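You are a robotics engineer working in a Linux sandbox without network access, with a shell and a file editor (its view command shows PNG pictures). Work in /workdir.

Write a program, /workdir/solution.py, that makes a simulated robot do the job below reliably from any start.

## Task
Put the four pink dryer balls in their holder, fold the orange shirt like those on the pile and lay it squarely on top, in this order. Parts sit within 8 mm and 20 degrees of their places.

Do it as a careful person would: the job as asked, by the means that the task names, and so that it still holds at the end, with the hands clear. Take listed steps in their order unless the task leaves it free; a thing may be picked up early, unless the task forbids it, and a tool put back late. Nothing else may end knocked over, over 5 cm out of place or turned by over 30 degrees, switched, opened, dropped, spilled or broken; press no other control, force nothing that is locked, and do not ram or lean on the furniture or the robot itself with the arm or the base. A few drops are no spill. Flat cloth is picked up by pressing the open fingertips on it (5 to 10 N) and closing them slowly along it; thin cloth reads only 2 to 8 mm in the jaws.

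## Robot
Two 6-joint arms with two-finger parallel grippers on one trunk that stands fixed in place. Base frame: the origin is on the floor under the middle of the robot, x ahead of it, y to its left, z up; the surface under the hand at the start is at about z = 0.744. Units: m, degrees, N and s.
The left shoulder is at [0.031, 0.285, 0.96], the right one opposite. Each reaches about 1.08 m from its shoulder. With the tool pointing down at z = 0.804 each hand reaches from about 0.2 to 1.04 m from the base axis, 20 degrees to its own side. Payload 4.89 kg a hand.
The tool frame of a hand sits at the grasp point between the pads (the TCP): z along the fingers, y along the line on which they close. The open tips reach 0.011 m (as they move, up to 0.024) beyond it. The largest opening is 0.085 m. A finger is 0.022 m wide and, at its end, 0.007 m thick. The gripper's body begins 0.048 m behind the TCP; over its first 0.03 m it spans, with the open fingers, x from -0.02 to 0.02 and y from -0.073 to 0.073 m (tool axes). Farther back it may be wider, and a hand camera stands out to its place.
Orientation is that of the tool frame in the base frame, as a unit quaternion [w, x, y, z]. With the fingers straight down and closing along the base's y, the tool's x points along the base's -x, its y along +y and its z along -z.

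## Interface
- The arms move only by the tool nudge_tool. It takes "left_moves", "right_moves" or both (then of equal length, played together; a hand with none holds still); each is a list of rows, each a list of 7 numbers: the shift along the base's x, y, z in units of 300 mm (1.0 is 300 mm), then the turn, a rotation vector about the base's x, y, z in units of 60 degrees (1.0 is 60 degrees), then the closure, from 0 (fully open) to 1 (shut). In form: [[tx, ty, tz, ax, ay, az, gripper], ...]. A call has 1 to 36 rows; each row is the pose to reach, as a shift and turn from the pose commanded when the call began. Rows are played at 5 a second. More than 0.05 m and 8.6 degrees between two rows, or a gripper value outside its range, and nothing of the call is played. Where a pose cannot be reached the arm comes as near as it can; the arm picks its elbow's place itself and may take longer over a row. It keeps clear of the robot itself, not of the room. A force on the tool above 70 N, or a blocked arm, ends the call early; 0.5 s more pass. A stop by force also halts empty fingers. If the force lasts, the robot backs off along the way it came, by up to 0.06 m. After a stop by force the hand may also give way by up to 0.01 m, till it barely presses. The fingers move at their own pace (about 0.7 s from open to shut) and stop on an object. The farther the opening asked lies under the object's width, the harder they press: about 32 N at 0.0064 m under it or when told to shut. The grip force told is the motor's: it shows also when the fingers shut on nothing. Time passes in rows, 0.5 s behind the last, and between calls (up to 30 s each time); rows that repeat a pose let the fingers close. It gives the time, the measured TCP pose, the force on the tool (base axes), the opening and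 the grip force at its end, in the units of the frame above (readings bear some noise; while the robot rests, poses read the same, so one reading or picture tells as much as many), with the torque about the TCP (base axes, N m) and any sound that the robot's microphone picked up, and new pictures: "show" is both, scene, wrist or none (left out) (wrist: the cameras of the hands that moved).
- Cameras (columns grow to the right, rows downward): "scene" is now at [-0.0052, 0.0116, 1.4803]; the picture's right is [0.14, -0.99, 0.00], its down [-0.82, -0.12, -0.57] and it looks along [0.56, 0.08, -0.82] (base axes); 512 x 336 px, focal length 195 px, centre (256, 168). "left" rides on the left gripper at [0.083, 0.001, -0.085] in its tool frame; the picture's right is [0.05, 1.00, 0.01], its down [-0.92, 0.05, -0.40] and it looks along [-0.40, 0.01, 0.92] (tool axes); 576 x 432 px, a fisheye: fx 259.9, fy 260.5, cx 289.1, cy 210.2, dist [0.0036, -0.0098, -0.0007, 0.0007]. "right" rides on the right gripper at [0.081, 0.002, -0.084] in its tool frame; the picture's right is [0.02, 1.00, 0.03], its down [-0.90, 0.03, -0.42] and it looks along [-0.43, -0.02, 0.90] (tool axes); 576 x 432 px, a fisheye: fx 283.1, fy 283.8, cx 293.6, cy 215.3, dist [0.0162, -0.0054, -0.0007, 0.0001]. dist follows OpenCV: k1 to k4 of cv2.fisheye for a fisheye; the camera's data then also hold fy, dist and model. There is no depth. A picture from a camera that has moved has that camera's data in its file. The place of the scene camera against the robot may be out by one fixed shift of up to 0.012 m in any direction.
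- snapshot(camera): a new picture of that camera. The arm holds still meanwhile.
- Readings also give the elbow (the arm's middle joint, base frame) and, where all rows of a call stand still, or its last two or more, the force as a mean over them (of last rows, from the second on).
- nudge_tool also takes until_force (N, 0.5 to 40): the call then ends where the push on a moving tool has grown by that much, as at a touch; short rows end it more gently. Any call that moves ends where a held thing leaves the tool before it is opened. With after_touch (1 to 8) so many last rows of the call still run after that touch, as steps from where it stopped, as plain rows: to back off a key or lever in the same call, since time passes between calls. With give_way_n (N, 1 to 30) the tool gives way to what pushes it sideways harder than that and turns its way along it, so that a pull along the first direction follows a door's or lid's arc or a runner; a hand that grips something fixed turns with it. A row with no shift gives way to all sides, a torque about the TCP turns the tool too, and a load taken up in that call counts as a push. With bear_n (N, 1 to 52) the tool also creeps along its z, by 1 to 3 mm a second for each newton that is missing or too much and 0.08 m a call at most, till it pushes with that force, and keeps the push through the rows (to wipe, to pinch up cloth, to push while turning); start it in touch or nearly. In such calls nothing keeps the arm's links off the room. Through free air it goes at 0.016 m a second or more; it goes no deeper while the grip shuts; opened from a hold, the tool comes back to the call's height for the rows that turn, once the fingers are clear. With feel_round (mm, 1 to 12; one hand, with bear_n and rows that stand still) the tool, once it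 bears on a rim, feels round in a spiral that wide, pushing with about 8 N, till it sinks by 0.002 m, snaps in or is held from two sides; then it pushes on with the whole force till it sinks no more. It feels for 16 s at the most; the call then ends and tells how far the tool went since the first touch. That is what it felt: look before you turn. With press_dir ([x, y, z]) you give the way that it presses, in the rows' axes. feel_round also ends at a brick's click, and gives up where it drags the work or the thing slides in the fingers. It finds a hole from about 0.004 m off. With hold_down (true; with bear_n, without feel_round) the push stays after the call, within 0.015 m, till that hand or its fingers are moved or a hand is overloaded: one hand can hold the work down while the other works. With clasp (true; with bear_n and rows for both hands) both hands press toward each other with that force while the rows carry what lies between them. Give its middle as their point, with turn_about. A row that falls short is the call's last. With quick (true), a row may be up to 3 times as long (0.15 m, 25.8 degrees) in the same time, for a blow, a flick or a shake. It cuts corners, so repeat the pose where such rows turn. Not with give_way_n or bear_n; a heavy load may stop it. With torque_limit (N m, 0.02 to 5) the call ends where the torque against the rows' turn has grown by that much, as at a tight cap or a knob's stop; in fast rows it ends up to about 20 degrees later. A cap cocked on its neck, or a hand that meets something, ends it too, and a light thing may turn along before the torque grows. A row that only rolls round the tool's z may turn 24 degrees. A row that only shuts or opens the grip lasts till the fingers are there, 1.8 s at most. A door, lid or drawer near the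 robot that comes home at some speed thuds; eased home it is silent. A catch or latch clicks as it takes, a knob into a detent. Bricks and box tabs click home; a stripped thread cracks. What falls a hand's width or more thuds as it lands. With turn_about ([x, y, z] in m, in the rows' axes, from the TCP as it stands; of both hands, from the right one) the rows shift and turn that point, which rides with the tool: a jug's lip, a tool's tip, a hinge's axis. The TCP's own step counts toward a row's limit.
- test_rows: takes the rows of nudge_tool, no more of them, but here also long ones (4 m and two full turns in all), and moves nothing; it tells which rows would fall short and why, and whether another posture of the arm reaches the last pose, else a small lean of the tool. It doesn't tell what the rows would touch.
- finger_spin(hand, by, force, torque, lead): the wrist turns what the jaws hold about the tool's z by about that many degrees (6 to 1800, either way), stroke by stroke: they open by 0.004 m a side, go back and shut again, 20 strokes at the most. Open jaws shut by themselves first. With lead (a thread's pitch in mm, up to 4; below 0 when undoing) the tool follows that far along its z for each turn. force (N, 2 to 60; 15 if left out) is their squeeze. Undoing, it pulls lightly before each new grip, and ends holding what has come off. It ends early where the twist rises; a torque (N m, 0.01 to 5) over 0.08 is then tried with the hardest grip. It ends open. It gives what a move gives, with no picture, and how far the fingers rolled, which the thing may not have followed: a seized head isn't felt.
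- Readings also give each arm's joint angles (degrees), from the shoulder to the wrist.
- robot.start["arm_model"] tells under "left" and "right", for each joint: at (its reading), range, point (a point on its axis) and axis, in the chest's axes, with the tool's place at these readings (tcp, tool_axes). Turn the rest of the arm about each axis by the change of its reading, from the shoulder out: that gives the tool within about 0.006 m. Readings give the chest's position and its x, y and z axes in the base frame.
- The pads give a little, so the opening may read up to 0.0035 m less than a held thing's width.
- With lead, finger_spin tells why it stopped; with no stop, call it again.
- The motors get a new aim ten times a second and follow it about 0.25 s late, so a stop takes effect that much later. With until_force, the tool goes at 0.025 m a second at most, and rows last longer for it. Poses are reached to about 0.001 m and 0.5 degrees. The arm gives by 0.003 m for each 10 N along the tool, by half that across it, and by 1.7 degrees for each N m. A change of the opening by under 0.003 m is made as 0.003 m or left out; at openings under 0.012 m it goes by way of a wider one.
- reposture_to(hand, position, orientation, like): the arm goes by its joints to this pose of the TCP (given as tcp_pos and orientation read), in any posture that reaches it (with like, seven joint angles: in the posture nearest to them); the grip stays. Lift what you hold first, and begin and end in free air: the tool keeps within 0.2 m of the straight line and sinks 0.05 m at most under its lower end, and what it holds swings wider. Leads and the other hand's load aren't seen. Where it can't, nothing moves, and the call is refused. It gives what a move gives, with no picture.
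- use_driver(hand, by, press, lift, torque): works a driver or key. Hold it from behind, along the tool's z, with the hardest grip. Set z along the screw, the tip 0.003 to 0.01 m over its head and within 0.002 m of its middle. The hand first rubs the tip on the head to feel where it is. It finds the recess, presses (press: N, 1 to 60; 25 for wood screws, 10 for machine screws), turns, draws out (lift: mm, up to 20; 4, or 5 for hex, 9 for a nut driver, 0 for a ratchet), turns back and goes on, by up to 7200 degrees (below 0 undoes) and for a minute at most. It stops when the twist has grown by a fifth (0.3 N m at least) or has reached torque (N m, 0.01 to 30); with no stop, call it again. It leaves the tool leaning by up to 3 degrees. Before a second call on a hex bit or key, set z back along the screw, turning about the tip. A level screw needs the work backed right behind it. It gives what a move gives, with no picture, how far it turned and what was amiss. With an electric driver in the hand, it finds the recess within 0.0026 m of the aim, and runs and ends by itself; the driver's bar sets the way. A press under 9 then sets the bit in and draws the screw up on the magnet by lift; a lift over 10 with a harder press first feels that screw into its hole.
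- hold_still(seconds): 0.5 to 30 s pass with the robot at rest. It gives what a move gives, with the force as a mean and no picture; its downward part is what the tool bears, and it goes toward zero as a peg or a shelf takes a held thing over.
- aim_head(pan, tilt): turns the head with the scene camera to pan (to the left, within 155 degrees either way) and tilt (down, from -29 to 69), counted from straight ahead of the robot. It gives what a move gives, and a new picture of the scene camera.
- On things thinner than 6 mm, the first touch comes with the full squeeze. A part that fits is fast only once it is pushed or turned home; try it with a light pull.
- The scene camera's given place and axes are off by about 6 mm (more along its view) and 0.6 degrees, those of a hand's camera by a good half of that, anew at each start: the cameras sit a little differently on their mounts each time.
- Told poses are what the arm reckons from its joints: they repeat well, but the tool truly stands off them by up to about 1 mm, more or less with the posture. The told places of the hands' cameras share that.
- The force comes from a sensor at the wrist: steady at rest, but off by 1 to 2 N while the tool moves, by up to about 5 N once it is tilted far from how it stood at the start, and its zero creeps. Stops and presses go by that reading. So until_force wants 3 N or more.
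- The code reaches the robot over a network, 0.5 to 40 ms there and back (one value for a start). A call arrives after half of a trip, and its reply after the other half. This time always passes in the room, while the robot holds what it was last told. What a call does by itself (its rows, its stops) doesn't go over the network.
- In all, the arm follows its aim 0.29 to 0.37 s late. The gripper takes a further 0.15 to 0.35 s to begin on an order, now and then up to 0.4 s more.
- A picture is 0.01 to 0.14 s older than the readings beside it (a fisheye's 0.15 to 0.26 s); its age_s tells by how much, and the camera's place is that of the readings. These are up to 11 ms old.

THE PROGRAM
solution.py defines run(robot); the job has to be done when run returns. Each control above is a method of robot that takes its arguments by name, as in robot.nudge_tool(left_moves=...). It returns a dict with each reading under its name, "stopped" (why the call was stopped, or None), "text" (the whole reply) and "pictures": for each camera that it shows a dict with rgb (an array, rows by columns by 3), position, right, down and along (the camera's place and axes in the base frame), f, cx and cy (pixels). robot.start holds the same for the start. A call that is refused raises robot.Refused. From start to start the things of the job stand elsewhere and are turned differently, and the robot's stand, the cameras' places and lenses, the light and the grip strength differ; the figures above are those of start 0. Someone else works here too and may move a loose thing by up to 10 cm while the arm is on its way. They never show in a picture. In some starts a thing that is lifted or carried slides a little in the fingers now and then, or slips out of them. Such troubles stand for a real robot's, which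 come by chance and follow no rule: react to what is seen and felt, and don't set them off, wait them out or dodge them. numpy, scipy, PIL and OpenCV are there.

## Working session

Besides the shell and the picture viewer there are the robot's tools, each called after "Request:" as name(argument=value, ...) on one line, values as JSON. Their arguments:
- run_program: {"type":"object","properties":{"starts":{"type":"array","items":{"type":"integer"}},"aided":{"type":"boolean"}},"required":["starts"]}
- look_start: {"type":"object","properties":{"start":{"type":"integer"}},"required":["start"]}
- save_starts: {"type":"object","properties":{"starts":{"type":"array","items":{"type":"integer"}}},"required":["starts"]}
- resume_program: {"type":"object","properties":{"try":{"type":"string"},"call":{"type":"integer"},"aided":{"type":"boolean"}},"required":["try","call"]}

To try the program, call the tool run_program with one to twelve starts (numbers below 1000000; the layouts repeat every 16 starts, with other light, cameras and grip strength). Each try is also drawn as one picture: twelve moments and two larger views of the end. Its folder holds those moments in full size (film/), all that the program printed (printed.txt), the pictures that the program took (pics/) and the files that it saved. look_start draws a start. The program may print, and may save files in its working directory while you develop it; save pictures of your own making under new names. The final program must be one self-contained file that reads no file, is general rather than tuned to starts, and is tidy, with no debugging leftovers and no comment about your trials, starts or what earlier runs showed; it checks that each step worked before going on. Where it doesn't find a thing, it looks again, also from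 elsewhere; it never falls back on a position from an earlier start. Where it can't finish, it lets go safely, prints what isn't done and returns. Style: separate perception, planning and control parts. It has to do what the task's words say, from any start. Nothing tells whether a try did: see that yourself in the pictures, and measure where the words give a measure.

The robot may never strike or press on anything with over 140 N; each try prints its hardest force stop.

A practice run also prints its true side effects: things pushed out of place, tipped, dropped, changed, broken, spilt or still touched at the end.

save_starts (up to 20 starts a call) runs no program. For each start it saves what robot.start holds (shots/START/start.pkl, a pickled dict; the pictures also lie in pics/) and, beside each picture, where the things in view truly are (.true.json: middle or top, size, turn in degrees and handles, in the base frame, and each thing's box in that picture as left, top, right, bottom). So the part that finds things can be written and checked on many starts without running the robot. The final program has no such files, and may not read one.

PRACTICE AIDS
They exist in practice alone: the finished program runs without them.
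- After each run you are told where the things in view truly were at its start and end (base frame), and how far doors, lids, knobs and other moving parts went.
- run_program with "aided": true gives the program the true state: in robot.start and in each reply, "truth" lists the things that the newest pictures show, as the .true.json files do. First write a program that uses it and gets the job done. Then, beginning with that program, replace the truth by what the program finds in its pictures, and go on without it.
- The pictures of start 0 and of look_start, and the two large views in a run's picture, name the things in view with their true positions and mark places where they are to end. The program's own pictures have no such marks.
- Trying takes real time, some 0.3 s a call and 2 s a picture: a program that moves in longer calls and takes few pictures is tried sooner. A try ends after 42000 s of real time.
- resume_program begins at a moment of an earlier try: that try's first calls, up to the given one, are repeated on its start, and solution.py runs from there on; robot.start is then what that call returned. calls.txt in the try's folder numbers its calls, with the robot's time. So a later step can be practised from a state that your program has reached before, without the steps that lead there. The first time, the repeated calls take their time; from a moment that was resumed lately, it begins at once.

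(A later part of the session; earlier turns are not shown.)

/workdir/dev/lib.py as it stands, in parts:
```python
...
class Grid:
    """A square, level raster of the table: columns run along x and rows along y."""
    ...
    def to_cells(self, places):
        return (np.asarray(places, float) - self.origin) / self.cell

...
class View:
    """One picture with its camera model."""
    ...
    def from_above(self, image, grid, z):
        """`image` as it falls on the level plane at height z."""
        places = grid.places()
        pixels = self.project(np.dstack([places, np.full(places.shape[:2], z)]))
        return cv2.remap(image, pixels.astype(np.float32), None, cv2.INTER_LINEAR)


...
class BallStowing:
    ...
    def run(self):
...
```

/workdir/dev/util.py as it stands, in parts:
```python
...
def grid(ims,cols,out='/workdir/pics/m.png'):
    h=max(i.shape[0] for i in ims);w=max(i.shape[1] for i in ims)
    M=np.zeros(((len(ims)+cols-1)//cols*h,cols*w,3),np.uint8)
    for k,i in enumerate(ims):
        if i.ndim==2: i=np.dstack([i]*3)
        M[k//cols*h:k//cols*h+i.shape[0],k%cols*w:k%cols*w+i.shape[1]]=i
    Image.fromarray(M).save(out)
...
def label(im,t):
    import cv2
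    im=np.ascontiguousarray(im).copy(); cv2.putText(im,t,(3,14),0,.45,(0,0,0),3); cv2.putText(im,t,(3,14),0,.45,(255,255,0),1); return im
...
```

Request:
run_program(starts=[0,1,2,3,4,5,6,7,8,10,12,15], aided=true)

```text
start 0: the program ran to its end; ended at 155 s after 108 calls; force stops 0; side effects: none; picture: runs/005_start0/film.png
truly, at the start (base frame, m): ball holder middle [0.684, -0.283, 0.757], turned -80.0 degrees; dryer ball middle [0.582, -0.088, 0.768], turned -127.0 degrees; dryer ball middle [0.403, -0.247, 0.768], turned 171.0 degrees; dryer ball middle [0.496, 0.024, 0.768], turned -160.0 degrees; dryer ball middle [0.658, -0.06, 0.768], turned -97.0 degrees; orange toddler shirt middle [0.428, 0.218, 0.768], its own corners (two of the hem, then the upper outer ends) [[0.349, 0.179, 0.746], [0.334, 0.252, 0.747], [0.42, 0.305, 0.747], [0.494, 0.202, 0.745]], the middle of its top edge [0.468, 0.296, 0.76], 20% lying open; folded toddler shirt middle [0.486, -0.468, 0.804]; folded toddler shirt middle [0.491, -0.464, 0.78]; folded toddler shirt middle [0.482, -0.465, 0.756]
truly, at the end (base frame, m): ball holder middle [0.684, -0.283, 0.757], turned -80.0 degrees; dryer ball middle [0.705, -0.253, 0.772], turned 177.0 degrees; dryer ball middle [0.65, -0.259, 0.772], turned 139.0 degrees; dryer ball middle [0.66, -0.316, 0.772], turned 136.0 degrees; dryer ball middle [0.717, -0.305, 0.772], turned -151.0 degrees; orange toddler shirt middle [0.501, 0.076, 0.755], its own corners (two of the hem, then the upper outer ends) [[0.336, 0.301, 0.749], [0.721, 0.062, 0.747], [0.572, 0.025, 0.779], [0.541, 0.165, 0.766]], the middle of its top edge [0.593, 0.046, 0.76], 45% lying open; folded toddler shirt middle [0.486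, -0.468, 0.804]; folded toddler shirt middle [0.491, -0.464, 0.78]; folded toddler shirt middle [0.482, -0.465, 0.756]

start 1: the program ran to its end; ended at 180 s after 113 calls; force stops 0; side effects: none; picture: runs/005_start1/film.png
truly, at the start (base frame, m): ball holder middle [0.713, -0.719, 0.749], turned 107.0 degrees; dryer ball middle [0.573, -0.56, 0.761], turned -115.0 degrees; dryer ball middle [0.373, -0.556, 0.761], turned 138.0 degrees; dryer ball middle [0.481, -0.599, 0.761], turned -22.0 degrees; dryer ball middle [0.409, -0.36, 0.761], turned -51.0 degrees; orange toddler shirt middle [0.709, -0.17, 0.76], its own corners (two of the hem, then the upper outer ends) [[0.644, -0.11, 0.738], [0.707, -0.07, 0.739], [0.787, -0.132, 0.739], [0.717, -0.237, 0.738]], the middle of its top edge [0.796, -0.181, 0.752], 20% lying open; folded toddler shirt middle [0.274, -0.743, 0.796]; folded toddler shirt middle [0.28, -0.741, 0.772]; folded toddler shirt middle [0.271, -0.739, 0.748]
truly, at the end (base frame, m): ball holder middle [0.716, -0.719, 0.749], turned 107.0 degrees; dryer ball middle [0.748, -0.736, 0.765], turned -110.0 degrees; dryer ball middle [0.698, -0.753, 0.765], turned -162.0 degrees; dryer ball middle [0.735, -0.679, 0.766], turned -21.0 degrees; dryer ball middle [0.682, -0.701, 0.765], turned -78.0 degrees; orange toddler shirt middle [0.614, -0.265, 0.752], its own corners (two of the hem, then the upper outer ends) [[0.431, -0.36, 0.754], [0.595, -0.156, 0.75], [0.707, -0.178, 0.738], [0.592, -0.35, 0.738]], the middle of its top edge [0.733, -0.309, 0.74], 33% lying open

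start 2: the program ran to its end; ended at 159 s after 108 calls; force stops 0; side effects: none; picture: runs/005_start2/film.png
truly, at the start (base frame, m): ball holder middle [0.86, -0.274, 0.749], turned -161.0 degrees; dryer ball middle [0.685, 0.015, 0.761], turned -179.0 degrees; dryer ball middle [0.662, -0.165, 0.761], turned -22.0 degrees; dryer ball middle [0.843, -0.018, 0.761], turned -44.0 degrees; dryer ball middle [0.54, -0.084, 0.761], turned 67.0 degrees; orange toddler shirt middle [0.598, 0.26, 0.759], its own corners (two of the hem, then the upper outer ends) [[0.54, 0.194, 0.737], [0.498, 0.256, 0.738], [0.558, 0.337, 0.738], [0.665, 0.27, 0.737]], the middle of its top edge [0.606, 0.348, 0.751], 20% lying open; folded toddler shirt middle [0.634, -0.407, 0.795]; folded toddler shirt middle [0.635, -0.401, 0.771]; folded toddler shirt middle [0.629, -0.408, 0.747]
truly, at the end (base frame, m): ball holder middle [0.86, -0.274, 0.749], turned -161.0 degrees; dryer ball middle [0.843, -0.308, 0.766], turned 134.0 degrees; dryer ball middle [0.902, -0.293, 0.765], turned -55.0 degrees; dryer ball middle [0.878, -0.234, 0.765], turned -80.0 degrees; dryer ball middle [0.821, -0.251, 0.765], turned 27.0 degrees; orange toddler shirt middle [0.617, 0.141, 0.752], its own corners (two of the hem, then the upper outer ends) [[0.455, 0.314, 0.741], [0.495, 0.008, 0.751], [0.668, 0.035, 0.741], [0.609, 0.264, 0.766]], the middle of its top edge [0.715, 0.159, 0.763], 32% lying open; folded toddler shirt middle [0.634, -0.407, 0.795]; folded toddler shirt middle [0.635, -0.401, 0.771]; folded toddler shirt middle [0.629, -0.408, 0.747]

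start 3: the program ran to its end; ended at 175 s after 108 calls; force stops 0; side effects: none; picture: runs/005_start3/film.png
truly, at the start (base frame, m): ball holder middle [0.83, -0.195, 0.745], turned 117.0 degrees; dryer ball middle [0.606, 0.072, 0.757], turned 41.0 degrees; dryer ball middle [0.518, 0.143, 0.757], turned -152.0 degrees; dryer ball middle [0.754, -0.04, 0.757], turned 53.0 degrees; dryer ball middle [0.46, -0.062, 0.757], turned -132.0 degrees; orange toddler shirt middle [0.44, 0.441, 0.755], its own corners (two of the hem, then the upper outer ends) [[0.357, 0.41, 0.734], [0.349, 0.484, 0.735], [0.441, 0.528, 0.734], [0.503, 0.418, 0.733]], the middle of its top edge [0.488, 0.514, 0.747], 20% lying open; folded toddler shirt middle [0.558, -0.23, 0.792]; folded toddler shirt middle [0.564, -0.228, 0.767]; folded toddler shirt middle [0.555, -0.226, 0.744]
truly, at the end (base frame, m): ball holder middle [0.831, -0.195, 0.745], turned 117.0 degrees; dryer ball middle [0.844, -0.151, 0.761], turned 11.0 degrees; dryer ball middle [0.791, -0.182, 0.761], turned 154.0 degrees; dryer ball middle [0.814, -0.234, 0.761], turned -152.0 degrees; orange toddler shirt middle [0.524, -0.055, 0.749], its own corners (two of the hem, then the upper outer ends) [[0.544, -0.045, 0.736], [0.436, -0.071, 0.755], [0.583, -0.065, 0.754], [0.448, -0.115, 0.747]], the middle of its top edge [0.577, -0.092, 0.755], 22% lying open; folded toddler shirt middle [0.565, -0.229, 0.761]; folded toddler shirt middle [0.558, -0.226, 0.742]; folded toddler shirt middle [0.538, -0.269, 0.775]

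start 4: the program ran to its end; ended at 156 s after 108 calls; force stops 0; side effects: none; picture: runs/005_start4/film.png
truly, at the start (base frame, m): ball holder middle [0.969, -0.306, 0.761], turned -117.0 degrees; dryer ball middle [0.683, -0.09, 0.773], turned -77.0 degrees; dryer ball middle [0.778, -0.166, 0.773], turned -97.0 degrees; dryer ball middle [0.918, -0.033, 0.773], turned 178.0 degrees; dryer ball middle [0.773, -0.071, 0.773], turned -17.0 degrees; orange toddler shirt middle [0.711, 0.249, 0.771], its own corners (two of the hem, then the upper outer ends) [[0.622, 0.24, 0.75], [0.634, 0.314, 0.751], [0.733, 0.333, 0.751], [0.766, 0.21, 0.749]], the middle of its top edge [0.776, 0.307, 0.764], 20% lying open; folded toddler shirt middle [0.669, -0.382, 0.808]; folded toddler shirt middle [0.674, -0.379, 0.783]; folded toddler shirt middle [0.666, -0.378, 0.76]
truly, at the end (base frame, m): ball holder middle [0.97, -0.305, 0.761], turned -117.0 degrees; dryer ball middle [0.926, -0.319, 0.777], turned -81.0 degrees; dryer ball middle [1.009, -0.288, 0.777], turned -50.0 degrees; dryer ball middle [0.978, -0.346, 0.777], turned 176.0 degrees; dryer ball middle [0.96, -0.263, 0.777], turned -13.0 degrees; orange toddler shirt middle [0.681, 0.049, 0.761], its own corners (two of the hem, then the upper outer ends) [[0.594, 0.216, 0.755], [0.839, 0.039, 0.751], [0.74, -0.014, 0.786], [0.74, 0.147, 0.749]], the middle of its top edge [0.777, -0.017, 0.751], 40% lying open; folded toddler shirt middle [0.669, -0.382, 0.808]; folded toddler shirt middle [0.674, -0.379, 0.783]; folded toddler shirt middle [0.666, -0.378, 0.76]

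start 5: the program ran to its end; ended at 164 s after 108 calls; force stops 0; side effects: none; picture: runs/005_start5/film.png
truly, at the start (base frame, m): ball holder middle [0.926, -0.492, 0.743], turned -158.0 degrees; dryer ball middle [0.711, -0.198, 0.754], turned -11.0 degrees; dryer ball middle [0.836, -0.13, 0.754], turned 171.0 degrees; dryer ball middle [0.78, -0.228, 0.754], turned 66.0 degrees; dryer ball middle [0.625, -0.197, 0.754], turned -25.0 degrees; orange toddler shirt middle [0.743, 0.158, 0.754], its own corners (two of the hem, then the upper outer ends) [[0.658, 0.182, 0.732], [0.696, 0.246, 0.733], [0.795, 0.227, 0.733], [0.781, 0.102, 0.731]], the middle of its top edge [0.825, 0.188, 0.746], 20% lying open; folded toddler shirt middle [0.66, -0.368, 0.79]; folded toddler shirt middle [0.662, -0.362, 0.766]; folded toddler shirt middle [0.656, -0.368, 0.742]
truly, at the end (base frame, m): ball holder middle [0.926, -0.492, 0.743], turned -158.0 degrees; dryer ball middle [0.939, -0.456, 0.758], turned -59.0 degrees; dryer ball middle [0.908, -0.529, 0.758], turned 146.0 degrees; dryer ball middle [0.964, -0.51, 0.758], turned 27.0 degrees; dryer ball middle [0.888, -0.473, 0.758], turned -100.0 degrees; orange toddler shirt middle [0.721, 0.031, 0.741], its own corners (two of the hem, then the upper outer ends) [[0.612, 0.261, 0.756], [0.616, -0.017, 0.737], [0.714, -0.08, 0.757], [0.861, 0.144, 0.739]], the middle of its top edge [0.856, -0.026, 0.739], 50% lying open; folded toddler shirt middle [0.66, -0.368, 0.79]; folded toddler shirt middle [0.662, -0.362, 0.766]; folded toddler shirt middle [0.656, -0.368, 0.742]

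start 6: the program ran to its end; ended at 165 s after 108 calls; force stops 0; side effects: none; picture: runs/005_start6/film.png
truly, at the start (base frame, m): ball holder middle [0.731, -0.234, 0.751], turned -97.0 degrees; dryer ball middle [0.556, -0.113, 0.762], turned 97.0 degrees; dryer ball middle [0.586, -0.024, 0.762], turned 163.0 degrees; dryer ball middle [0.488, -0.012, 0.762], turned -6.0 degrees; dryer ball middle [0.347, -0.155, 0.762], turned -15.0 degrees; orange toddler shirt middle [0.373, 0.31, 0.762], its own corners (two of the hem, then the upper outer ends) [[0.292, 0.274, 0.741], [0.28, 0.348, 0.742], [0.369, 0.397, 0.741], [0.438, 0.29, 0.74]], the middle of its top edge [0.417, 0.385, 0.755], 20% lying open; folded toddler shirt middle [0.394, -0.337, 0.799]; folded toddler shirt middle [0.393, -0.331, 0.774]; folded toddler shirt middle [0.39, -0.339, 0.751]
truly, at the end (base frame, m): ball holder middle [0.731, -0.234, 0.751], turned -97.0 degrees; dryer ball middle [0.763, -0.207, 0.766], turned 115.0 degrees; dryer ball middle [0.753, -0.264, 0.766], turned 170.0 degrees; dryer ball middle [0.708, -0.204, 0.766], turned -2.0 degrees; dryer ball middle [0.699, -0.259, 0.766], turned 31.0 degrees; orange toddler shirt middle [0.541, 0.196, 0.752], its own corners (two of the hem, then the upper outer ends) [[0.387, 0.336, 0.744], [0.376, 0.113, 0.743], [0.561, 0.056, 0.74], [0.554, 0.26, 0.74]], the middle of its top edge [0.576, 0.203, 0.76], 41% lying open; folded toddler shirt middle [0.394, -0.337, 0.799]; folded toddler shirt middle [0.393, -0.331, 0.774]; folded toddler shirt middle [0.39, -0.339, 0.751]

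start 7: the program ran to its end; ended at 171 s after 108 calls; force stops 1, the hardest at 80 N; side effects: tot pile is still touched; tot shirt is still touched; picture: runs/005_start7/film.png
truly, at the start (base frame, m): ball holder middle [0.724, -0.264, 0.756], turned -169.0 degrees; dryer ball middle [0.691, -0.062, 0.767], turned -5.0 degrees; dryer ball middle [0.638, 0.041, 0.767], turned 153.0 degrees; dryer ball middle [0.571, -0.085, 0.767], turned -133.0 degrees; dryer ball middle [0.392, -0.091, 0.767], turned 54.0 degrees; orange toddler shirt middle [0.468, 0.377, 0.766], its own corners (two of the hem, then the upper outer ends) [[0.398, 0.323, 0.745], [0.369, 0.392, 0.746], [0.444, 0.46, 0.745], [0.536, 0.373, 0.744]], the middle of its top edge [0.493, 0.461, 0.758], 20% lying open; folded toddler shirt middle [0.517, -0.346, 0.803]; folded toddler shirt middle [0.523, -0.343, 0.778]; folded toddler shirt middle [0.514, -0.342, 0.755]
truly, at the end (base frame, m): ball holder middle [0.721, -0.267, 0.756], turned -171.0 degrees; dryer ball middle [0.745, -0.234, 0.771], turned -43.0 degrees; dryer ball middle [0.682, -0.243, 0.772], turned 105.0 degrees; dryer ball middle [0.753, -0.294, 0.771], turned 172.0 degrees; dryer ball middle [0.696, -0.305, 0.772], turned -36.0 degrees; orange toddler shirt middle [0.543, -0.338, 0.783], its own corners (two of the hem, then the upper outer ends) [[0.433, -0.141, 0.758], [0.649, -0.361, 0.744], [0.6, -0.401, 0.792], [0.637, -0.265, 0.744]], the middle of its top edge [0.637, -0.357, 0.746], 30% lying open; folded toddler shirt middle [0.467, -0.376, 0.789]; folded toddler shirt middle [0.489, -0.36, 0.771]; folded toddler shirt middle [0.493, -0.349, 0.752]

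start 8: the program ran to its end; ended at 163 s after 108 calls; force stops 0; side effects: none; picture: runs/005_start8/film.png
truly, at the start (base frame, m): ball holder middle [0.824, -0.499, 0.75], turned -24.0 degrees; dryer ball middle [0.657, -0.349, 0.763], turned 97.0 degrees; dryer ball middle [0.607, -0.296, 0.763], turned -33.0 degrees; dryer ball middle [0.463, -0.311, 0.763], turned -7.0 degrees; dryer ball middle [0.851, -0.298, 0.763], turned -106.0 degrees; orange toddler shirt middle [0.549, 0.108, 0.759], its own corners (two of the hem, then the upper outer ends) [[0.461, 0.115, 0.738], [0.485, 0.185, 0.739], [0.586, 0.187, 0.738], [0.597, 0.061, 0.737]], the middle of its top edge [0.624, 0.155, 0.752], 20% lying open; folded toddler shirt middle [0.495, -0.55, 0.796]; folded toddler shirt middle [0.493, -0.544, 0.771]; folded toddler shirt middle [0.49, -0.552, 0.748]
truly, at the end (base frame, m): ball holder middle [0.824, -0.499, 0.75], turned -24.0 degrees; dryer ball middle [0.839, -0.537, 0.767], turned 131.0 degrees; dryer ball middle [0.812, -0.46, 0.767], turned -15.0 degrees; dryer ball middle [0.781, -0.518, 0.767], turned 13.0 degrees; dryer ball middle [0.865, -0.484, 0.767], turned -90.0 degrees; orange toddler shirt middle [0.617, 0.123, 0.752], its own corners (two of the hem, then the upper outer ends) [[0.488, 0.213, 0.772], [0.46, 0.037, 0.741], [0.664, -0.024, 0.737], [0.649, 0.245, 0.762]], the middle of its top edge [0.636, 0.121, 0.779], 42% lying open; folded toddler shirt middle [0.495, -0.55, 0.796]; folded toddler shirt middle [0.493, -0.544, 0.771]; folded toddler shirt middle [0.49, -0.552, 0.748]

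start 10: the program ran to its end; ended at 158 s after 108 calls; force stops 0; side effects: none; picture: runs/005_start10/film.png
truly, at the start (base frame, m): ball holder middle [0.953, -0.386, 0.75], turned 41.0 degrees; dryer ball middle [0.736, 0.025, 0.762], turned -5.0 degrees; dryer ball middle [0.825, -0.167, 0.762], turned -126.0 degrees; dryer ball middle [0.727, -0.095, 0.762], turned -161.0 degrees; dryer ball middle [0.452, -0.058, 0.762], turned 140.0 degrees; orange toddler shirt middle [0.651, 0.229, 0.76], its own corners (two of the hem, then the upper outer ends) [[0.572, 0.188, 0.739], [0.556, 0.261, 0.74], [0.641, 0.315, 0.739], [0.717, 0.214, 0.738]], the middle of its top edge [0.69, 0.308, 0.752], 20% lying open; folded toddler shirt middle [0.582, -0.39, 0.797]; folded toddler shirt middle [0.579, -0.384, 0.772]; folded toddler shirt middle [0.578, -0.392, 0.749]
truly, at the end (base frame, m): ball holder middle [0.953, -0.385, 0.75], turned 41.0 degrees; dryer ball middle [0.946, -0.43, 0.766], turned -37.0 degrees; dryer ball middle [0.997, -0.386, 0.766], turned -135.0 degrees; dryer ball middle [0.953, -0.34, 0.766], turned 177.0 degrees; dryer ball middle [0.908, -0.384, 0.766], turned 105.0 degrees; orange toddler shirt middle [0.651, 0.086, 0.751], its own corners (two of the hem, then the upper outer ends) [[0.434, 0.226, 0.757], [0.488, 0.011, 0.746], [0.675, -0.036, 0.765], [0.707, 0.223, 0.769]], the middle of its top edge [0.692, 0.084, 0.744], 37% lying open; folded toddler shirt middle [0.582, -0.39, 0.797]; folded toddler shirt middle [0.579, -0.384, 0.772]; folded toddler shirt middle [0.578, -0.392, 0.749]

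start 12: the program ran to its end; ended at 180 s after 118 calls; force stops 0; side effects: none; picture: runs/005_start12/film.png
truly, at the start (base frame, m): ball holder middle [0.984, -0.162, 0.749], turned 96.0 degrees; dryer ball middle [0.754, 0.08, 0.76], turned 12.0 degrees; dryer ball middle [0.699, 0.207, 0.76], turned 135.0 degrees; dryer ball middle [0.923, 0.145, 0.76], turned -153.0 degrees; dryer ball middle [0.835, -0.022, 0.76], turned -110.0 degrees; orange toddler shirt middle [0.621, 0.353, 0.759], its own corners (two of the hem, then the upper outer ends) [[0.534, 0.336, 0.738], [0.539, 0.411, 0.739], [0.636, 0.439, 0.738], [0.68, 0.32, 0.737]], the middle of its top edge [0.681, 0.417, 0.751], 20% lying open; folded toddler shirt middle [0.806, -0.315, 0.796]; folded toddler shirt middle [0.8, -0.314, 0.771]; folded toddler shirt middle [0.806, -0.32, 0.747]
truly, at the end (base frame, m): ball holder middle [0.984, -0.162, 0.749], turned 96.0 degrees; dryer ball middle [0.956, -0.132, 0.765], turned 29.0 degrees; dryer ball middle [0.961, -0.193, 0.765], turned 141.0 degrees; dryer ball middle [1.015, -0.192, 0.764], turned -99.0 degrees; dryer ball middle [1.012, -0.126, 0.765], turned -87.0 degrees; orange toddler shirt middle [0.624, 0.146, 0.75], its own corners (two of the hem, then the upper outer ends) [[0.531, 0.371, 0.739], [0.588, 0.042, 0.744], [0.724, 0.079, 0.737], [0.658, 0.286, 0.737]], the middle of its top edge [0.739, 0.141, 0.737], 35% lying open

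start 15: the program ran to its end; ended at 165 s after 118 calls; force stops 0; side effects: none; picture: runs/005_start15/film.png
truly, at the start (base frame, m): ball holder middle [0.976, -0.068, 0.751], turned -109.0 degrees; dryer ball middle [0.911, 0.183, 0.763], turned -149.0 degrees; dryer ball middle [0.774, 0.227, 0.763], turned -154.0 degrees; dryer ball middle [0.806, 0.098, 0.763], turned -76.0 degrees; dryer ball middle [0.643, 0.293, 0.763], turned 5.0 degrees; orange toddler shirt middle [0.621, 0.543, 0.76], its own corners (two of the hem, then the upper outer ends) [[0.536, 0.52, 0.739], [0.535, 0.595, 0.74], [0.63, 0.629, 0.739], [0.682, 0.514, 0.738]], the middle of its top edge [0.677, 0.611, 0.753], 20% lying open; folded toddler shirt middle [0.643, -0.087, 0.797]; folded toddler shirt middle [0.648, -0.083, 0.772]; folded toddler shirt middle [0.64, -0.084, 0.749]
truly, at the end (base frame, m): ball holder middle [0.976, -0.068, 0.751], turned -109.0 degrees; dryer ball middle [0.99, -0.107, 0.768], turned -156.0 degrees; dryer ball middle [0.959, -0.027, 0.768], turned -165.0 degrees; dryer ball middle [1.016, -0.053, 0.768], turned -81.0 degrees; dryer ball middle [0.939, -0.091, 0.769], turned -23.0 degrees; orange toddler shirt middle [0.652, -0.113, 0.781], its own corners (two of the hem, then the upper outer ends) [[0.56, -0.15, 0.742], [0.509, -0.109, 0.739], [0.705, -0.164, 0.761], [0.582, -0.143, 0.802]], the middle of its top edge [0.723, -0.173, 0.753], 25% lying open; folded toddler shirt middle [0.647, -0.079, 0.764]; folded toddler shirt middle [0.605, -0.097, 0.779]; folded toddler shirt middle [0.65, -0.078, 0.746]; dryer sheets box middle [1.15, -0.219, 0.782], turned -86.0 degrees; linen water bottle middle [1.111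, -0.377, 0.827], turned -113.0 degrees
```

```bash
cd /workdir/runs; for d in 005_*; do echo $d $(ls --full-time -tr $d/*.pkl | head -1 | awk '{print substr($7,1,8)}') $(grep -B2 'BALLS DONE' $d/log.txt | grep -o ' t=.*real=[0-9]*' | tail -1) $(grep -o ' t=.*real=[0-9]*' $d/log.txt | tail -1); done
```

```text
005_start0 11:08:10 t=83.5 real=77 t=155.4 real=1103
005_start1 11:08:35 t=96.7 real=94 t=179.5 real=1236
005_start10 11:08:16 t=86.8 real=83 t=157.7 real=1110
005_start12 11:08:31 t=106.5 real=96 t=180.5 real=1237
005_start15 11:08:35 t=100.7 real=92 t=165.1 real=1163
005_start2 11:08:15 t=84.8 real=80 t=158.7 real=1168
005_start3 11:08:15 t=87.1 real=81 t=175.5 real=1689
005_start4 11:08:16 t=82.2 real=77 t=155.7 real=1171
005_start5 11:08:38 t=86.1 real=81 t=163.9 real=1199
005_start6 11:08:39 t=86.0 real=80 t=165.2 real=1210
005_start7 11:08:38 t=88.3 real=83 t=170.7 real=1995
005_start8 11:08:16 t=89.7 real=82 t=162.7 real=1193
```

```bash
cd /workdir/dev; sed -n '/BALLS DONE/,$p' ../runs/005_start2/log.txt | cut -c1-230; cat > sheet.py <<'E'
"sheet.py out-scale cols first-call cams run..."
import sys,cv2; from util import *
sc=float(sys.argv[1]); cols=int(sys.argv[2]); who=sys.argv[3].split(','); ims=[]
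for r in sys.argv[4:]:
    k=0
    for f in pk(r):
        d=pv(f); tag=d['who']+' '+f
        if any(all(x in tag for x in w.split('+')) for w in who):
            im=d['pic']['rgb']; 
            if 'scene' not in f: im=im[::-1,::-1]
            ims.append(label(cv2.resize(im,None,fx=sc,fy=sc,interpolation=cv2.INTER_AREA),r.split('start')[-1]+' '+f.split('/')[-1][1:-4])); k+=1
    if len(sys.argv)>5 and k>cols//2:
        while len(ims)%cols: ims.append(ims[-1]*0)
grid(ims,cols)
E
python3 sheet.py 0.55 5 'free_end+_left,free_end+_right,lay<+_left,lay<+_right,v106' 005_start{0,2,3,5,7,10}
```

```text
BALLS DONE 73
C [0.57501803 0.13706284] left
[74] run<<module><_run_code rows=12q dt=5.2 t=90.0 real=134 l:[0.605,0.274,0.786] F[0.3,0.9,1.0] g6.5 r:[0.42,-0.519,1.036] F[-0.2,-0.4,-0.3] g85.3 
[75] line<run<<module> rows=14q dt=3.4 t=93.4 real=220 l:[0.608,-0.101,1.336] F[1.6,-0.1,-1.6] g5.1 
   SHIRT hang 76 {'centre': [0.623, -0.112, 1.182], 'top_z': 1.341, 'own_corners': [[0.614, -0.07, 0.935], [0.545, -0.093, 1.039], [0.614, -0.09, 1.223], [0.698, -0.086, 1.123]], 'neck': [0.622, -0.068, 1.208], 'lies_open': 0.1}
[77] line<run<<module> rows=16q dt=3.9 t=97.3 real=293 l:[0.533,0.434,0.786] F[0.2,-0.7,1.3] g5.1 
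[78] run<<module><_run_code rows=9q dt=3.4 t=100.7 real=325 l:[0.609,0.142,1.05] F[0.8,0.2,1.2] g59.9 
END [0.5712937  0.08870608] 0.3688173473735878
   SHIRT line 80 {'centre': [0.545, 0.309, 0.751], 'top_z': 0.798, 'own_corners': [[0.567, 0.116, 0.737], [0.48, 0.215, 0.743], [0.514, 0.396, 0.737], [0.634, 0.265, 0.737]], 'neck': [0.575, 0.364, 0.741], 'lies_open': 0.31}
[81] pinch<run<<module> rows=11q dt=2.9 t=103.6 real=336 l:[0.571,0.088,0.755] F[1.2,-0.3,-0.4] g59.9 
[82] pinch<run<<module> rows=6 dt=2.4 t=106.0 real=368 l:[0.571,0.088,0.761] F[0.8,0.1,0.3] g6.5 
[83] line<run<<module> rows=12q dt=3.1 t=109.1 real=420 l:[0.608,-0.1,1.336] F[1.2,-0.1,-1.7] g6.5 
   SHIRT hang 84 {'centre': [0.594, -0.053, 0.983], 'top_z': 1.348, 'own_corners': [[0.613, -0.084, 1.296], [0.514, 0.143, 0.744], [0.603, -0.091, 0.82], [0.61, -0.031, 1.115]], 'neck': [0.648, -0.054, 0.955], 'lies_open': 0.17}
[85] line<run<<module> rows=16q dt=3.8 t=112.9 real=487 l:[0.533,0.434,0.785] F[0.5,-0.4,0.7] g6.5 
[86] run<<module><_run_code rows=8q dt=2.4 t=115.3 real=533 r:[0.642,-0.034,0.981] F[0.3,0.2,0.4] g85.3 
END [0.61217721 0.00399617] 0.4617854775250253
   SHIRT line 88 {'centre': [0.562, 0.18, 0.751], 'top_z': 0.796, 'own_corners': [[0.535, 0.448, 0.755], [0.504, 0.198, 0.74], [0.611, 0.002, 0.737], [0.519, 0.277, 0.737]], 'neck': [0.558, 0.149, 0.737], 'lies_open': 0.38}
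[89] pinch<run<<module> rows=12q dt=3.2 t=118.5 real=596 r:[0.612,0.005,0.76] F[-2.8,-1.0,11.7] g61.3 
[90] pinch<run<<module> rows=6 dt=2.5 t=121.0 real=659 r:[0.613,0.005,0.766] F[-1.9,-0.5,14.1] g7.3 
[91] lay<run<<module> rows=13q dt=3.3 t=124.3 real=725 l:[0.732,0.38,1.045] F[0.2,0.3,0.0] g6.5 r:[0.794,-0.053,1.046] F[-0.2,0.1,-0.9] g5.9 
   SHIRT two 92 {'centre': [0.774, 0.104, 0.959], 'top_z': 1.056, 'own_corners': [[0.733, 0.392, 1.014], [0.803, -0.063, 0.768], [0.795, -0.053, 1.023], [0.763, 0.239, 0.92]], 'neck': [0.799, 0.075, 0.929], 'lies_open': 0.23}
[93] lay<run<<module> rows=11 dt=2.8 t=127.1 real=785 l:[0.435,0.338,0.766] F[1.9,-0.2,1.0] g6.5 r:[0.497,-0.095,0.768] F[1.7,1.0,5.4] g6.5 
[94] lay<run<<module> rows=11q dt=4.5 t=131.6 real=842 l:[0.627,0.144,1.101] F[0.1,0.4,0.3] g85.3 r:[0.42,-0.52,1.036] F[-0.5,0.1,-0.6] g84.8 
   SHIRT laid 96 {'centre': [0.528, 0.068, 0.745], 'top_z': 0.772, 'own_corners': [[0.445, 0.361, 0.762], [0.73, -0.107, 0.742], [0.504, -0.095, 0.756], [0.549, 0.21, 0.742]], 'neck': [0.572, 0.041, 0.737], 'lies_open': 0.47}
[97] pinch<run<<module> rows=12q dt=3.1 t=134.7 real=857 l:[0.451,0.34,0.758] F[0.6,0.4,5.8] g50.5 r:[0.714,-0.092,0.759] F[0.0,0.1,5.2] g50.0 
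[98] pinch<run<<module> rows=6 dt=5.3 t=140.0 real=946 l:[0.45,0.339,0.762] F[-1.3,-1.0,8.4] g4.9 r:[0.714,-0.092,0.763] F[-0.6,-0.5,4.4] g2.7 
[99] lay<run<<module> rows=20q dt=4.6 t=144.6 real=1047 l:[0.844,0.301,1.145] F[0.9,0.2,-0.7] g4.9 r:[0.88,0.054,1.146] F[-1.1,-0.8,0.3] g2.7 
   SHIRT two 100 {'centre': [0.878, 0.183, 0.965], 'top_z': 1.147, 'own_corners': [[0.826, 0.35, 1.069], [0.895, 0.073, 1.143], [0.867, 0.07, 0.913], [0.903, 0.298, 0.988]], 'neck': [0.923, 0.202, 0.863], 'lies_open': 0.19}
[101] lay<run<<module> rows=14 dt=3.6 t=148.2 real=1122 l:[0.448,0.246,0.766] F[1.1,-0.1,0.5] g4.9 r:[0.484,-0.002,0.767] F[0.6,0.0,1.3] g2.7 
[102] lay<run<<module> rows=11q dt=3.6 t=151.8 real=1162 l:[0.677,0.151,1.101] F[0.4,0.2,0.2] g85.3 r:[0.419,-0.519,1.036] F[-0.5,-0.1,0.0] g84.8 
   SHIRT laid 104 {'centre': [0.617, 0.141, 0.752], 'top_z': 0.794, 'own_corners': [[0.455, 0.314, 0.741], [0.495, 0.008, 0.751], [0.668, 0.035, 0.741], [0.609, 0.264, 0.766]], 'neck': [0.715, 0.159, 0.763], 'lies_open': 0.32}
[105] run<<module><_run_code rows=5q dt=1.7 t=153.5 real=1164 l:[0.725,0.159,0.92] F[0.7,0.7,0.3] g85.3 
[107] run<<module><_run_code rows=hold_still dt=2.6 t=156.1 real=1167 
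[108] run<<module><_run_code rows=hold_still dt=2.6 t=158.7 real=1168 
```

View /workdir/pics/m.png

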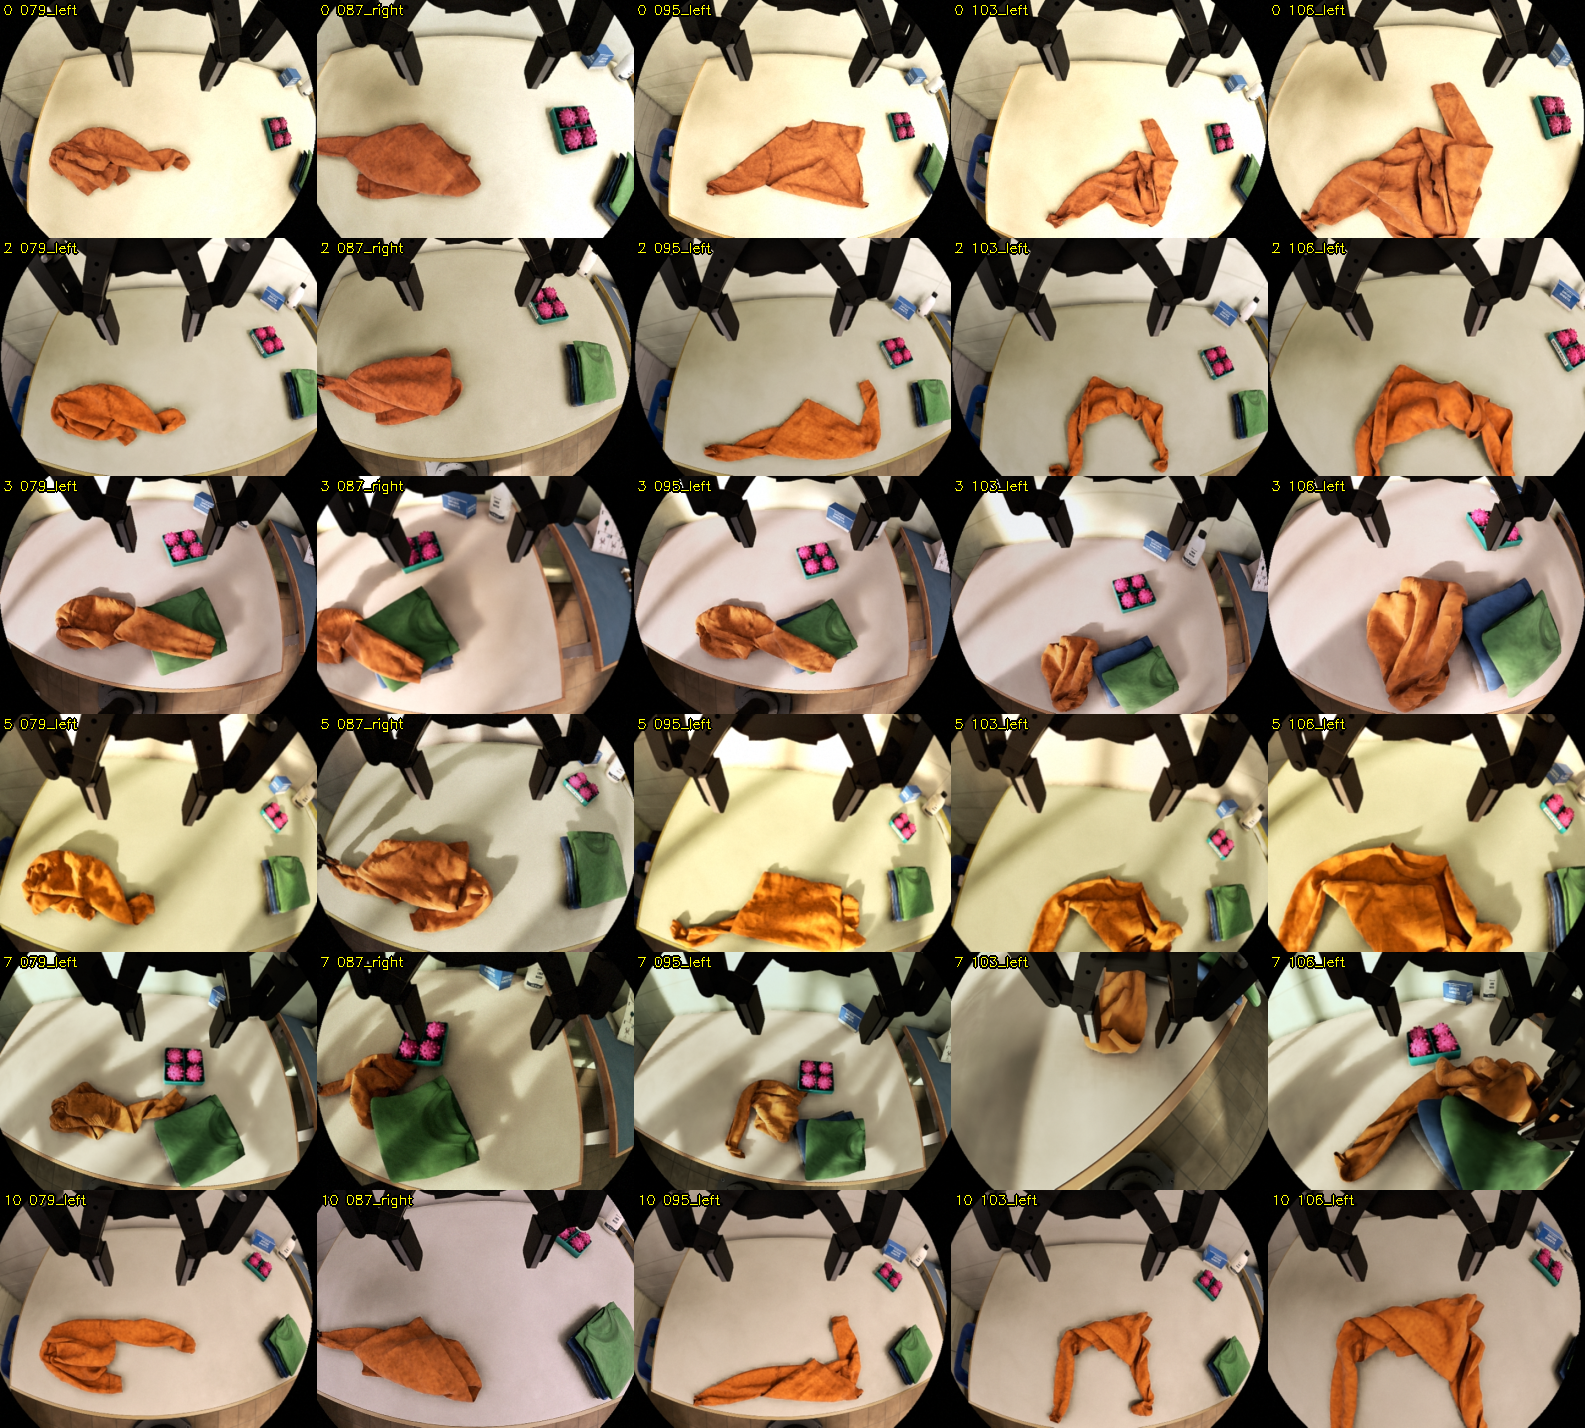

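```bash
cd /workdir/dev; for s in 3 7 15; do sed -n '/BALLS DONE/,$p' ../runs/005_start$s/log.txt | head -7| cut -c1-200; done;  grep SHIRT ../runs/005_start0/log.txt ../runs/005_start5/log.txt -h| cut -c1-250; python3 - <<'E'
from lib import *; from util import *
ims=[]
for r,p,z in [(0,'095',.744),(5,'095',.73),(5,'106',.73),(0,'087',.744),(4,'095',.748),(8,'095',.736)]:
    d=pv(pk(f'005_start{r}',p+'*')[0]); v=View(d['pic']); t=[t for t in d['truth'] if 'orange' in t['name']][0]
    G=Grid(t['centre'],0.33,0.0012); im=v.from_above(v.rgb,G,z+.004)
    for i,c in enumerate(t['own_corners']+[t['neck']]): cv2.circle(im,tuple(G.to_cells(c[:2]).astype(int).tolist()),4,[(255,0,0),(0,200,0),(0,0,255),(0,0,0),(255,255,255)][i],1)
    ims.append(label(up(im),f'{r} {p}'))
grid(ims,3)
E
```

```text
BALLS DONE 73
C [ 0.56003101 -0.18101371] left
[74] run<<module><_run_code rows=12q dt=5.1 t=92.2 real=139 l:[0.466,0.456,0.781] F[-0.2,1.0,1.1] g8.8 r:[0.419,-0.52,1.031] F[-0.2,0.1,-0.1] g85.3 
UNREACHABLE left [ 0.59757528 -0.41805891  1.33121972]
[75] line<run<<module> rows=19q dt=4.3 t=96.5 real=258 l:[0.594,-0.397,1.323] F[1.0,2.4,0.7] g7.6 
     TEXT left hand out of reach, approached as far as the arm can: row 16 (row 16: joint 3 at its end (1 is at the shoulder); short by 0.022 m and 2.0 degrees)
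   SHIRT hang 76 {'centre': [0.614, -0.419, 1.179], 'top_z': 1.334, 'own_corners': [[0.547, -0.441, 0.914], [0.576, -0.349, 1.013], [0.651, -0.435, 1.238], [0.696, -0.461, 1.138]], 'neck': [0.664, -0.
BALLS DONE 73
C [ 0.5389704  -0.25084972] left
[74] run<<module><_run_code rows=11q dt=4.6 t=92.9 real=150 l:[0.489,0.385,0.794] F[-0.2,0.3,0.8] g9.6 r:[0.421,-0.52,1.042] F[0.1,0.2,-0.7] g85.3 
UNREACHABLE left [ 0.57444466 -0.48821353  1.34271972]
[75] line<run<<module> rows=19q dt=4.1 t=97.0 real=309 l:[0.564,-0.392,1.306] F[-0.2,1.9,0.8] g8.8 
     TEXT left hand out of reach, approached as far as the arm can: row 15 (row 15: joint 3 at its end (1 is at the shoulder); short by 0.047 m and 5.0 degrees)
   SHIRT hang 76 {'centre': [0.581, -0.41, 1.166], 'top_z': 1.319, 'own_corners': [[0.557, -0.351, 0.925], [0.525, -0.364, 0.994], [0.621, -0.4, 1.191], [0.603, -0.483, 1.111]], 'neck': [0.649, -0.379
BALLS DONE 83
C [ 0.63646021 -0.0124554 ] left
[84] run<<module><_run_code rows=14q dt=6.2 t=106.9 real=198 l:[0.642,0.536,0.787] F[-0.3,0.8,0.4] g8.0 r:[0.42,-0.52,1.036] F[0.0,-0.3,0.3] g85.2 
[85] line<run<<module> rows=18q dt=4.2 t=111.1 real=287 l:[0.636,-0.253,1.336] F[-0.8,-1.1,1.3] g7.2 
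   SHIRT hang 86 {'centre': [0.666, -0.271, 1.189], 'top_z': 1.351, 'own_corners': [[0.675, -0.217, 0.95], [0.621, -0.279, 1.016], [0.697, -0.274, 1.215], [0.733, -0.323, 1.154]], 'neck': [0.705, -0.2
[87] line<run<<module> rows=16q dt=3.9 t=115.0 real=374 l:[0.636,0.288,0.787] F[-0.3,-0.4,1.2] g7.2 
[88] run<<module><_run_code rows=9q dt=3.2 t=118.2 real=420 l:[0.67,-0.013,1.051] F[0.2,0.6,-0.4] g59.6 
   SHIRT hang 76 {'centre': [0.583, -0.077, 1.179], 'top_z': 1.345, 'own_corners': [[0.552, -0.038, 0.931], [0.526, -0.035, 1.027], [0.565, -0.059, 1.21], [0.669, -0.054, 1.139]], 'neck': [0.615, -0.085, 1.21], 'lies_open': 0.11}
   SHIRT line 80 {'centre': [0.544, 0.339, 0.758], 'top_z': 0.8, 'own_corners': [[0.566, 0.095, 0.746], [0.492, 0.26, 0.749], [0.51, 0.389, 0.755], [0.638, 0.299, 0.745]], 'neck': [0.574, 0.372, 0.746], 'lies_open': 0.34}
   SHIRT hang 84 {'centre': [0.582, -0.018, 0.958], 'top_z': 1.343, 'own_corners': [[0.591, -0.077, 1.32], [0.529, 0.214, 0.751], [0.594, -0.05, 0.783], [0.59, -0.015, 1.087]], 'neck': [0.613, -0.029, 0.921], 'lies_open': 0.16}
   SHIRT line 88 {'centre': [0.573, 0.175, 0.757], 'top_z': 0.793, 'own_corners': [[0.556, 0.465, 0.768], [0.523, 0.24, 0.75], [0.598, -0.021, 0.749], [0.587, 0.261, 0.745]], 'neck': [0.61, 0.097, 0.746], 'lies_open': 0.37}
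   SHIRT two 92 {'centre': [0.681, 0.115, 0.896], 'top_z': 1.052, 'own_corners': [[0.68, 0.411, 1.028], [0.541, 0.052, 0.75], [0.709, -0.019, 0.754], [0.687, 0.276, 0.858]], 'neck': [0.69, 0.141, 0.763], 'lies_open': 0.25}
   SHIRT laid 96 {'centre': [0.508, 0.106, 0.75], 'top_z': 0.779, 'own_corners': [[0.389, 0.388, 0.759], [0.497, 0.05, 0.748], [0.666, -0.025, 0.745], [0.549, 0.272, 0.745]], 'neck': [0.649, 0.14, 0.746], 'lies_open': 0.64}
   SHIRT two 100 {'centre': [0.797, 0.103, 1.012], 'top_z': 1.152, 'own_corners': [[0.732, 0.311, 1.105], [0.758, 0.069, 0.775], [0.845, 0.067, 0.955], [0.85, 0.19, 0.994]], 'neck': [0.831, 0.075, 0.933], 'lies_open': 0.2}
   SHIRT laid 104 {'centre': [0.501, 0.076, 0.755], 'top_z': 0.787, 'own_corners': [[0.336, 0.301, 0.749], [0.721, 0.062, 0.747], [0.572, 0.025, 0.779], [0.541, 0.165, 0.766]], 'neck': [0.593, 0.046, 0.76], 'lies_open': 0.45}
   SHIRT hang 76 {'centre': [0.715, -0.154, 1.198], 'top_z': 1.339, 'own_corners': [[0.698, -0.109, 0.937], [0.64, -0.157, 1.063], [0.734, -0.108, 1.226], [0.799, -0.217, 1.138]], 'neck': [0.783, -0.099, 1.221], 'lies_open': 0.13}
   SHIRT line 80 {'centre': [0.768, 0.291, 0.748], 'top_z': 0.791, 'own_corners': [[0.737, 0.103, 0.732], [0.683, 0.227, 0.738], [0.78, 0.371, 0.731], [0.83, 0.179, 0.733]], 'neck': [0.855, 0.328, 0.732], 'lies_open': 0.33}
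   SHIRT hang 84 {'centre': [0.688, -0.101, 0.977], 'top_z': 1.337, 'own_corners': [[0.715, -0.152, 1.286], [0.643, 0.083, 0.744], [0.722, -0.101, 0.814], [0.744, -0.087, 1.118]], 'neck': [0.741, -0.049, 0.959], 'lies_open': 0.16}
   SHIRT line 88 {'centre': [0.73, 0.119, 0.742], 'top_z': 0.784, 'own_corners': [[0.8, 0.379, 0.733], [0.642, 0.086, 0.744], [0.739, -0.054, 0.732], [0.694, 0.238, 0.734]], 'neck': [0.68, 0.085, 0.732], 'lies_open': 0.46}
   SHIRT two 92 {'centre': [0.914, 0.021, 0.95], 'top_z': 1.05, 'own_corners': [[0.99, 0.287, 0.998], [0.856, -0.129, 0.872], [0.881, -0.148, 0.975], [0.9, 0.161, 0.895]], 'neck': [0.877, -0.006, 0.881], 'lies_open': 0.23}
   SHIRT laid 96 {'centre': [0.672, 0.073, 0.741], 'top_z': 0.766, 'own_corners': [[0.697, 0.409, 0.738], [0.721, -0.11, 0.736], [0.64, -0.098, 0.738], [0.719, 0.199, 0.737]], 'neck': [0.713, 0.03, 0.732], 'lies_open': 0.52}
   SHIRT two 100 {'centre': [1.02, -0.013, 0.987], 'top_z': 1.154, 'own_corners': [[1.057, 0.154, 1.131], [1.016, -0.079, 1.122], [0.996, -0.083, 0.992], [1.013, 0.113, 0.859]], 'neck': [1.012, -0.031, 0.837], 'lies_open': 0.21}
   SHIRT laid 104 {'centre': [0.721, 0.031, 0.741], 'top_z': 0.772, 'own_corners': [[0.612, 0.261, 0.756], [0.616, -0.017, 0.737], [0.714, -0.08, 0.757], [0.861, 0.144, 0.739]], 'neck': [0.856, -0.026, 0.739], 'lies_open': 0.5}
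```

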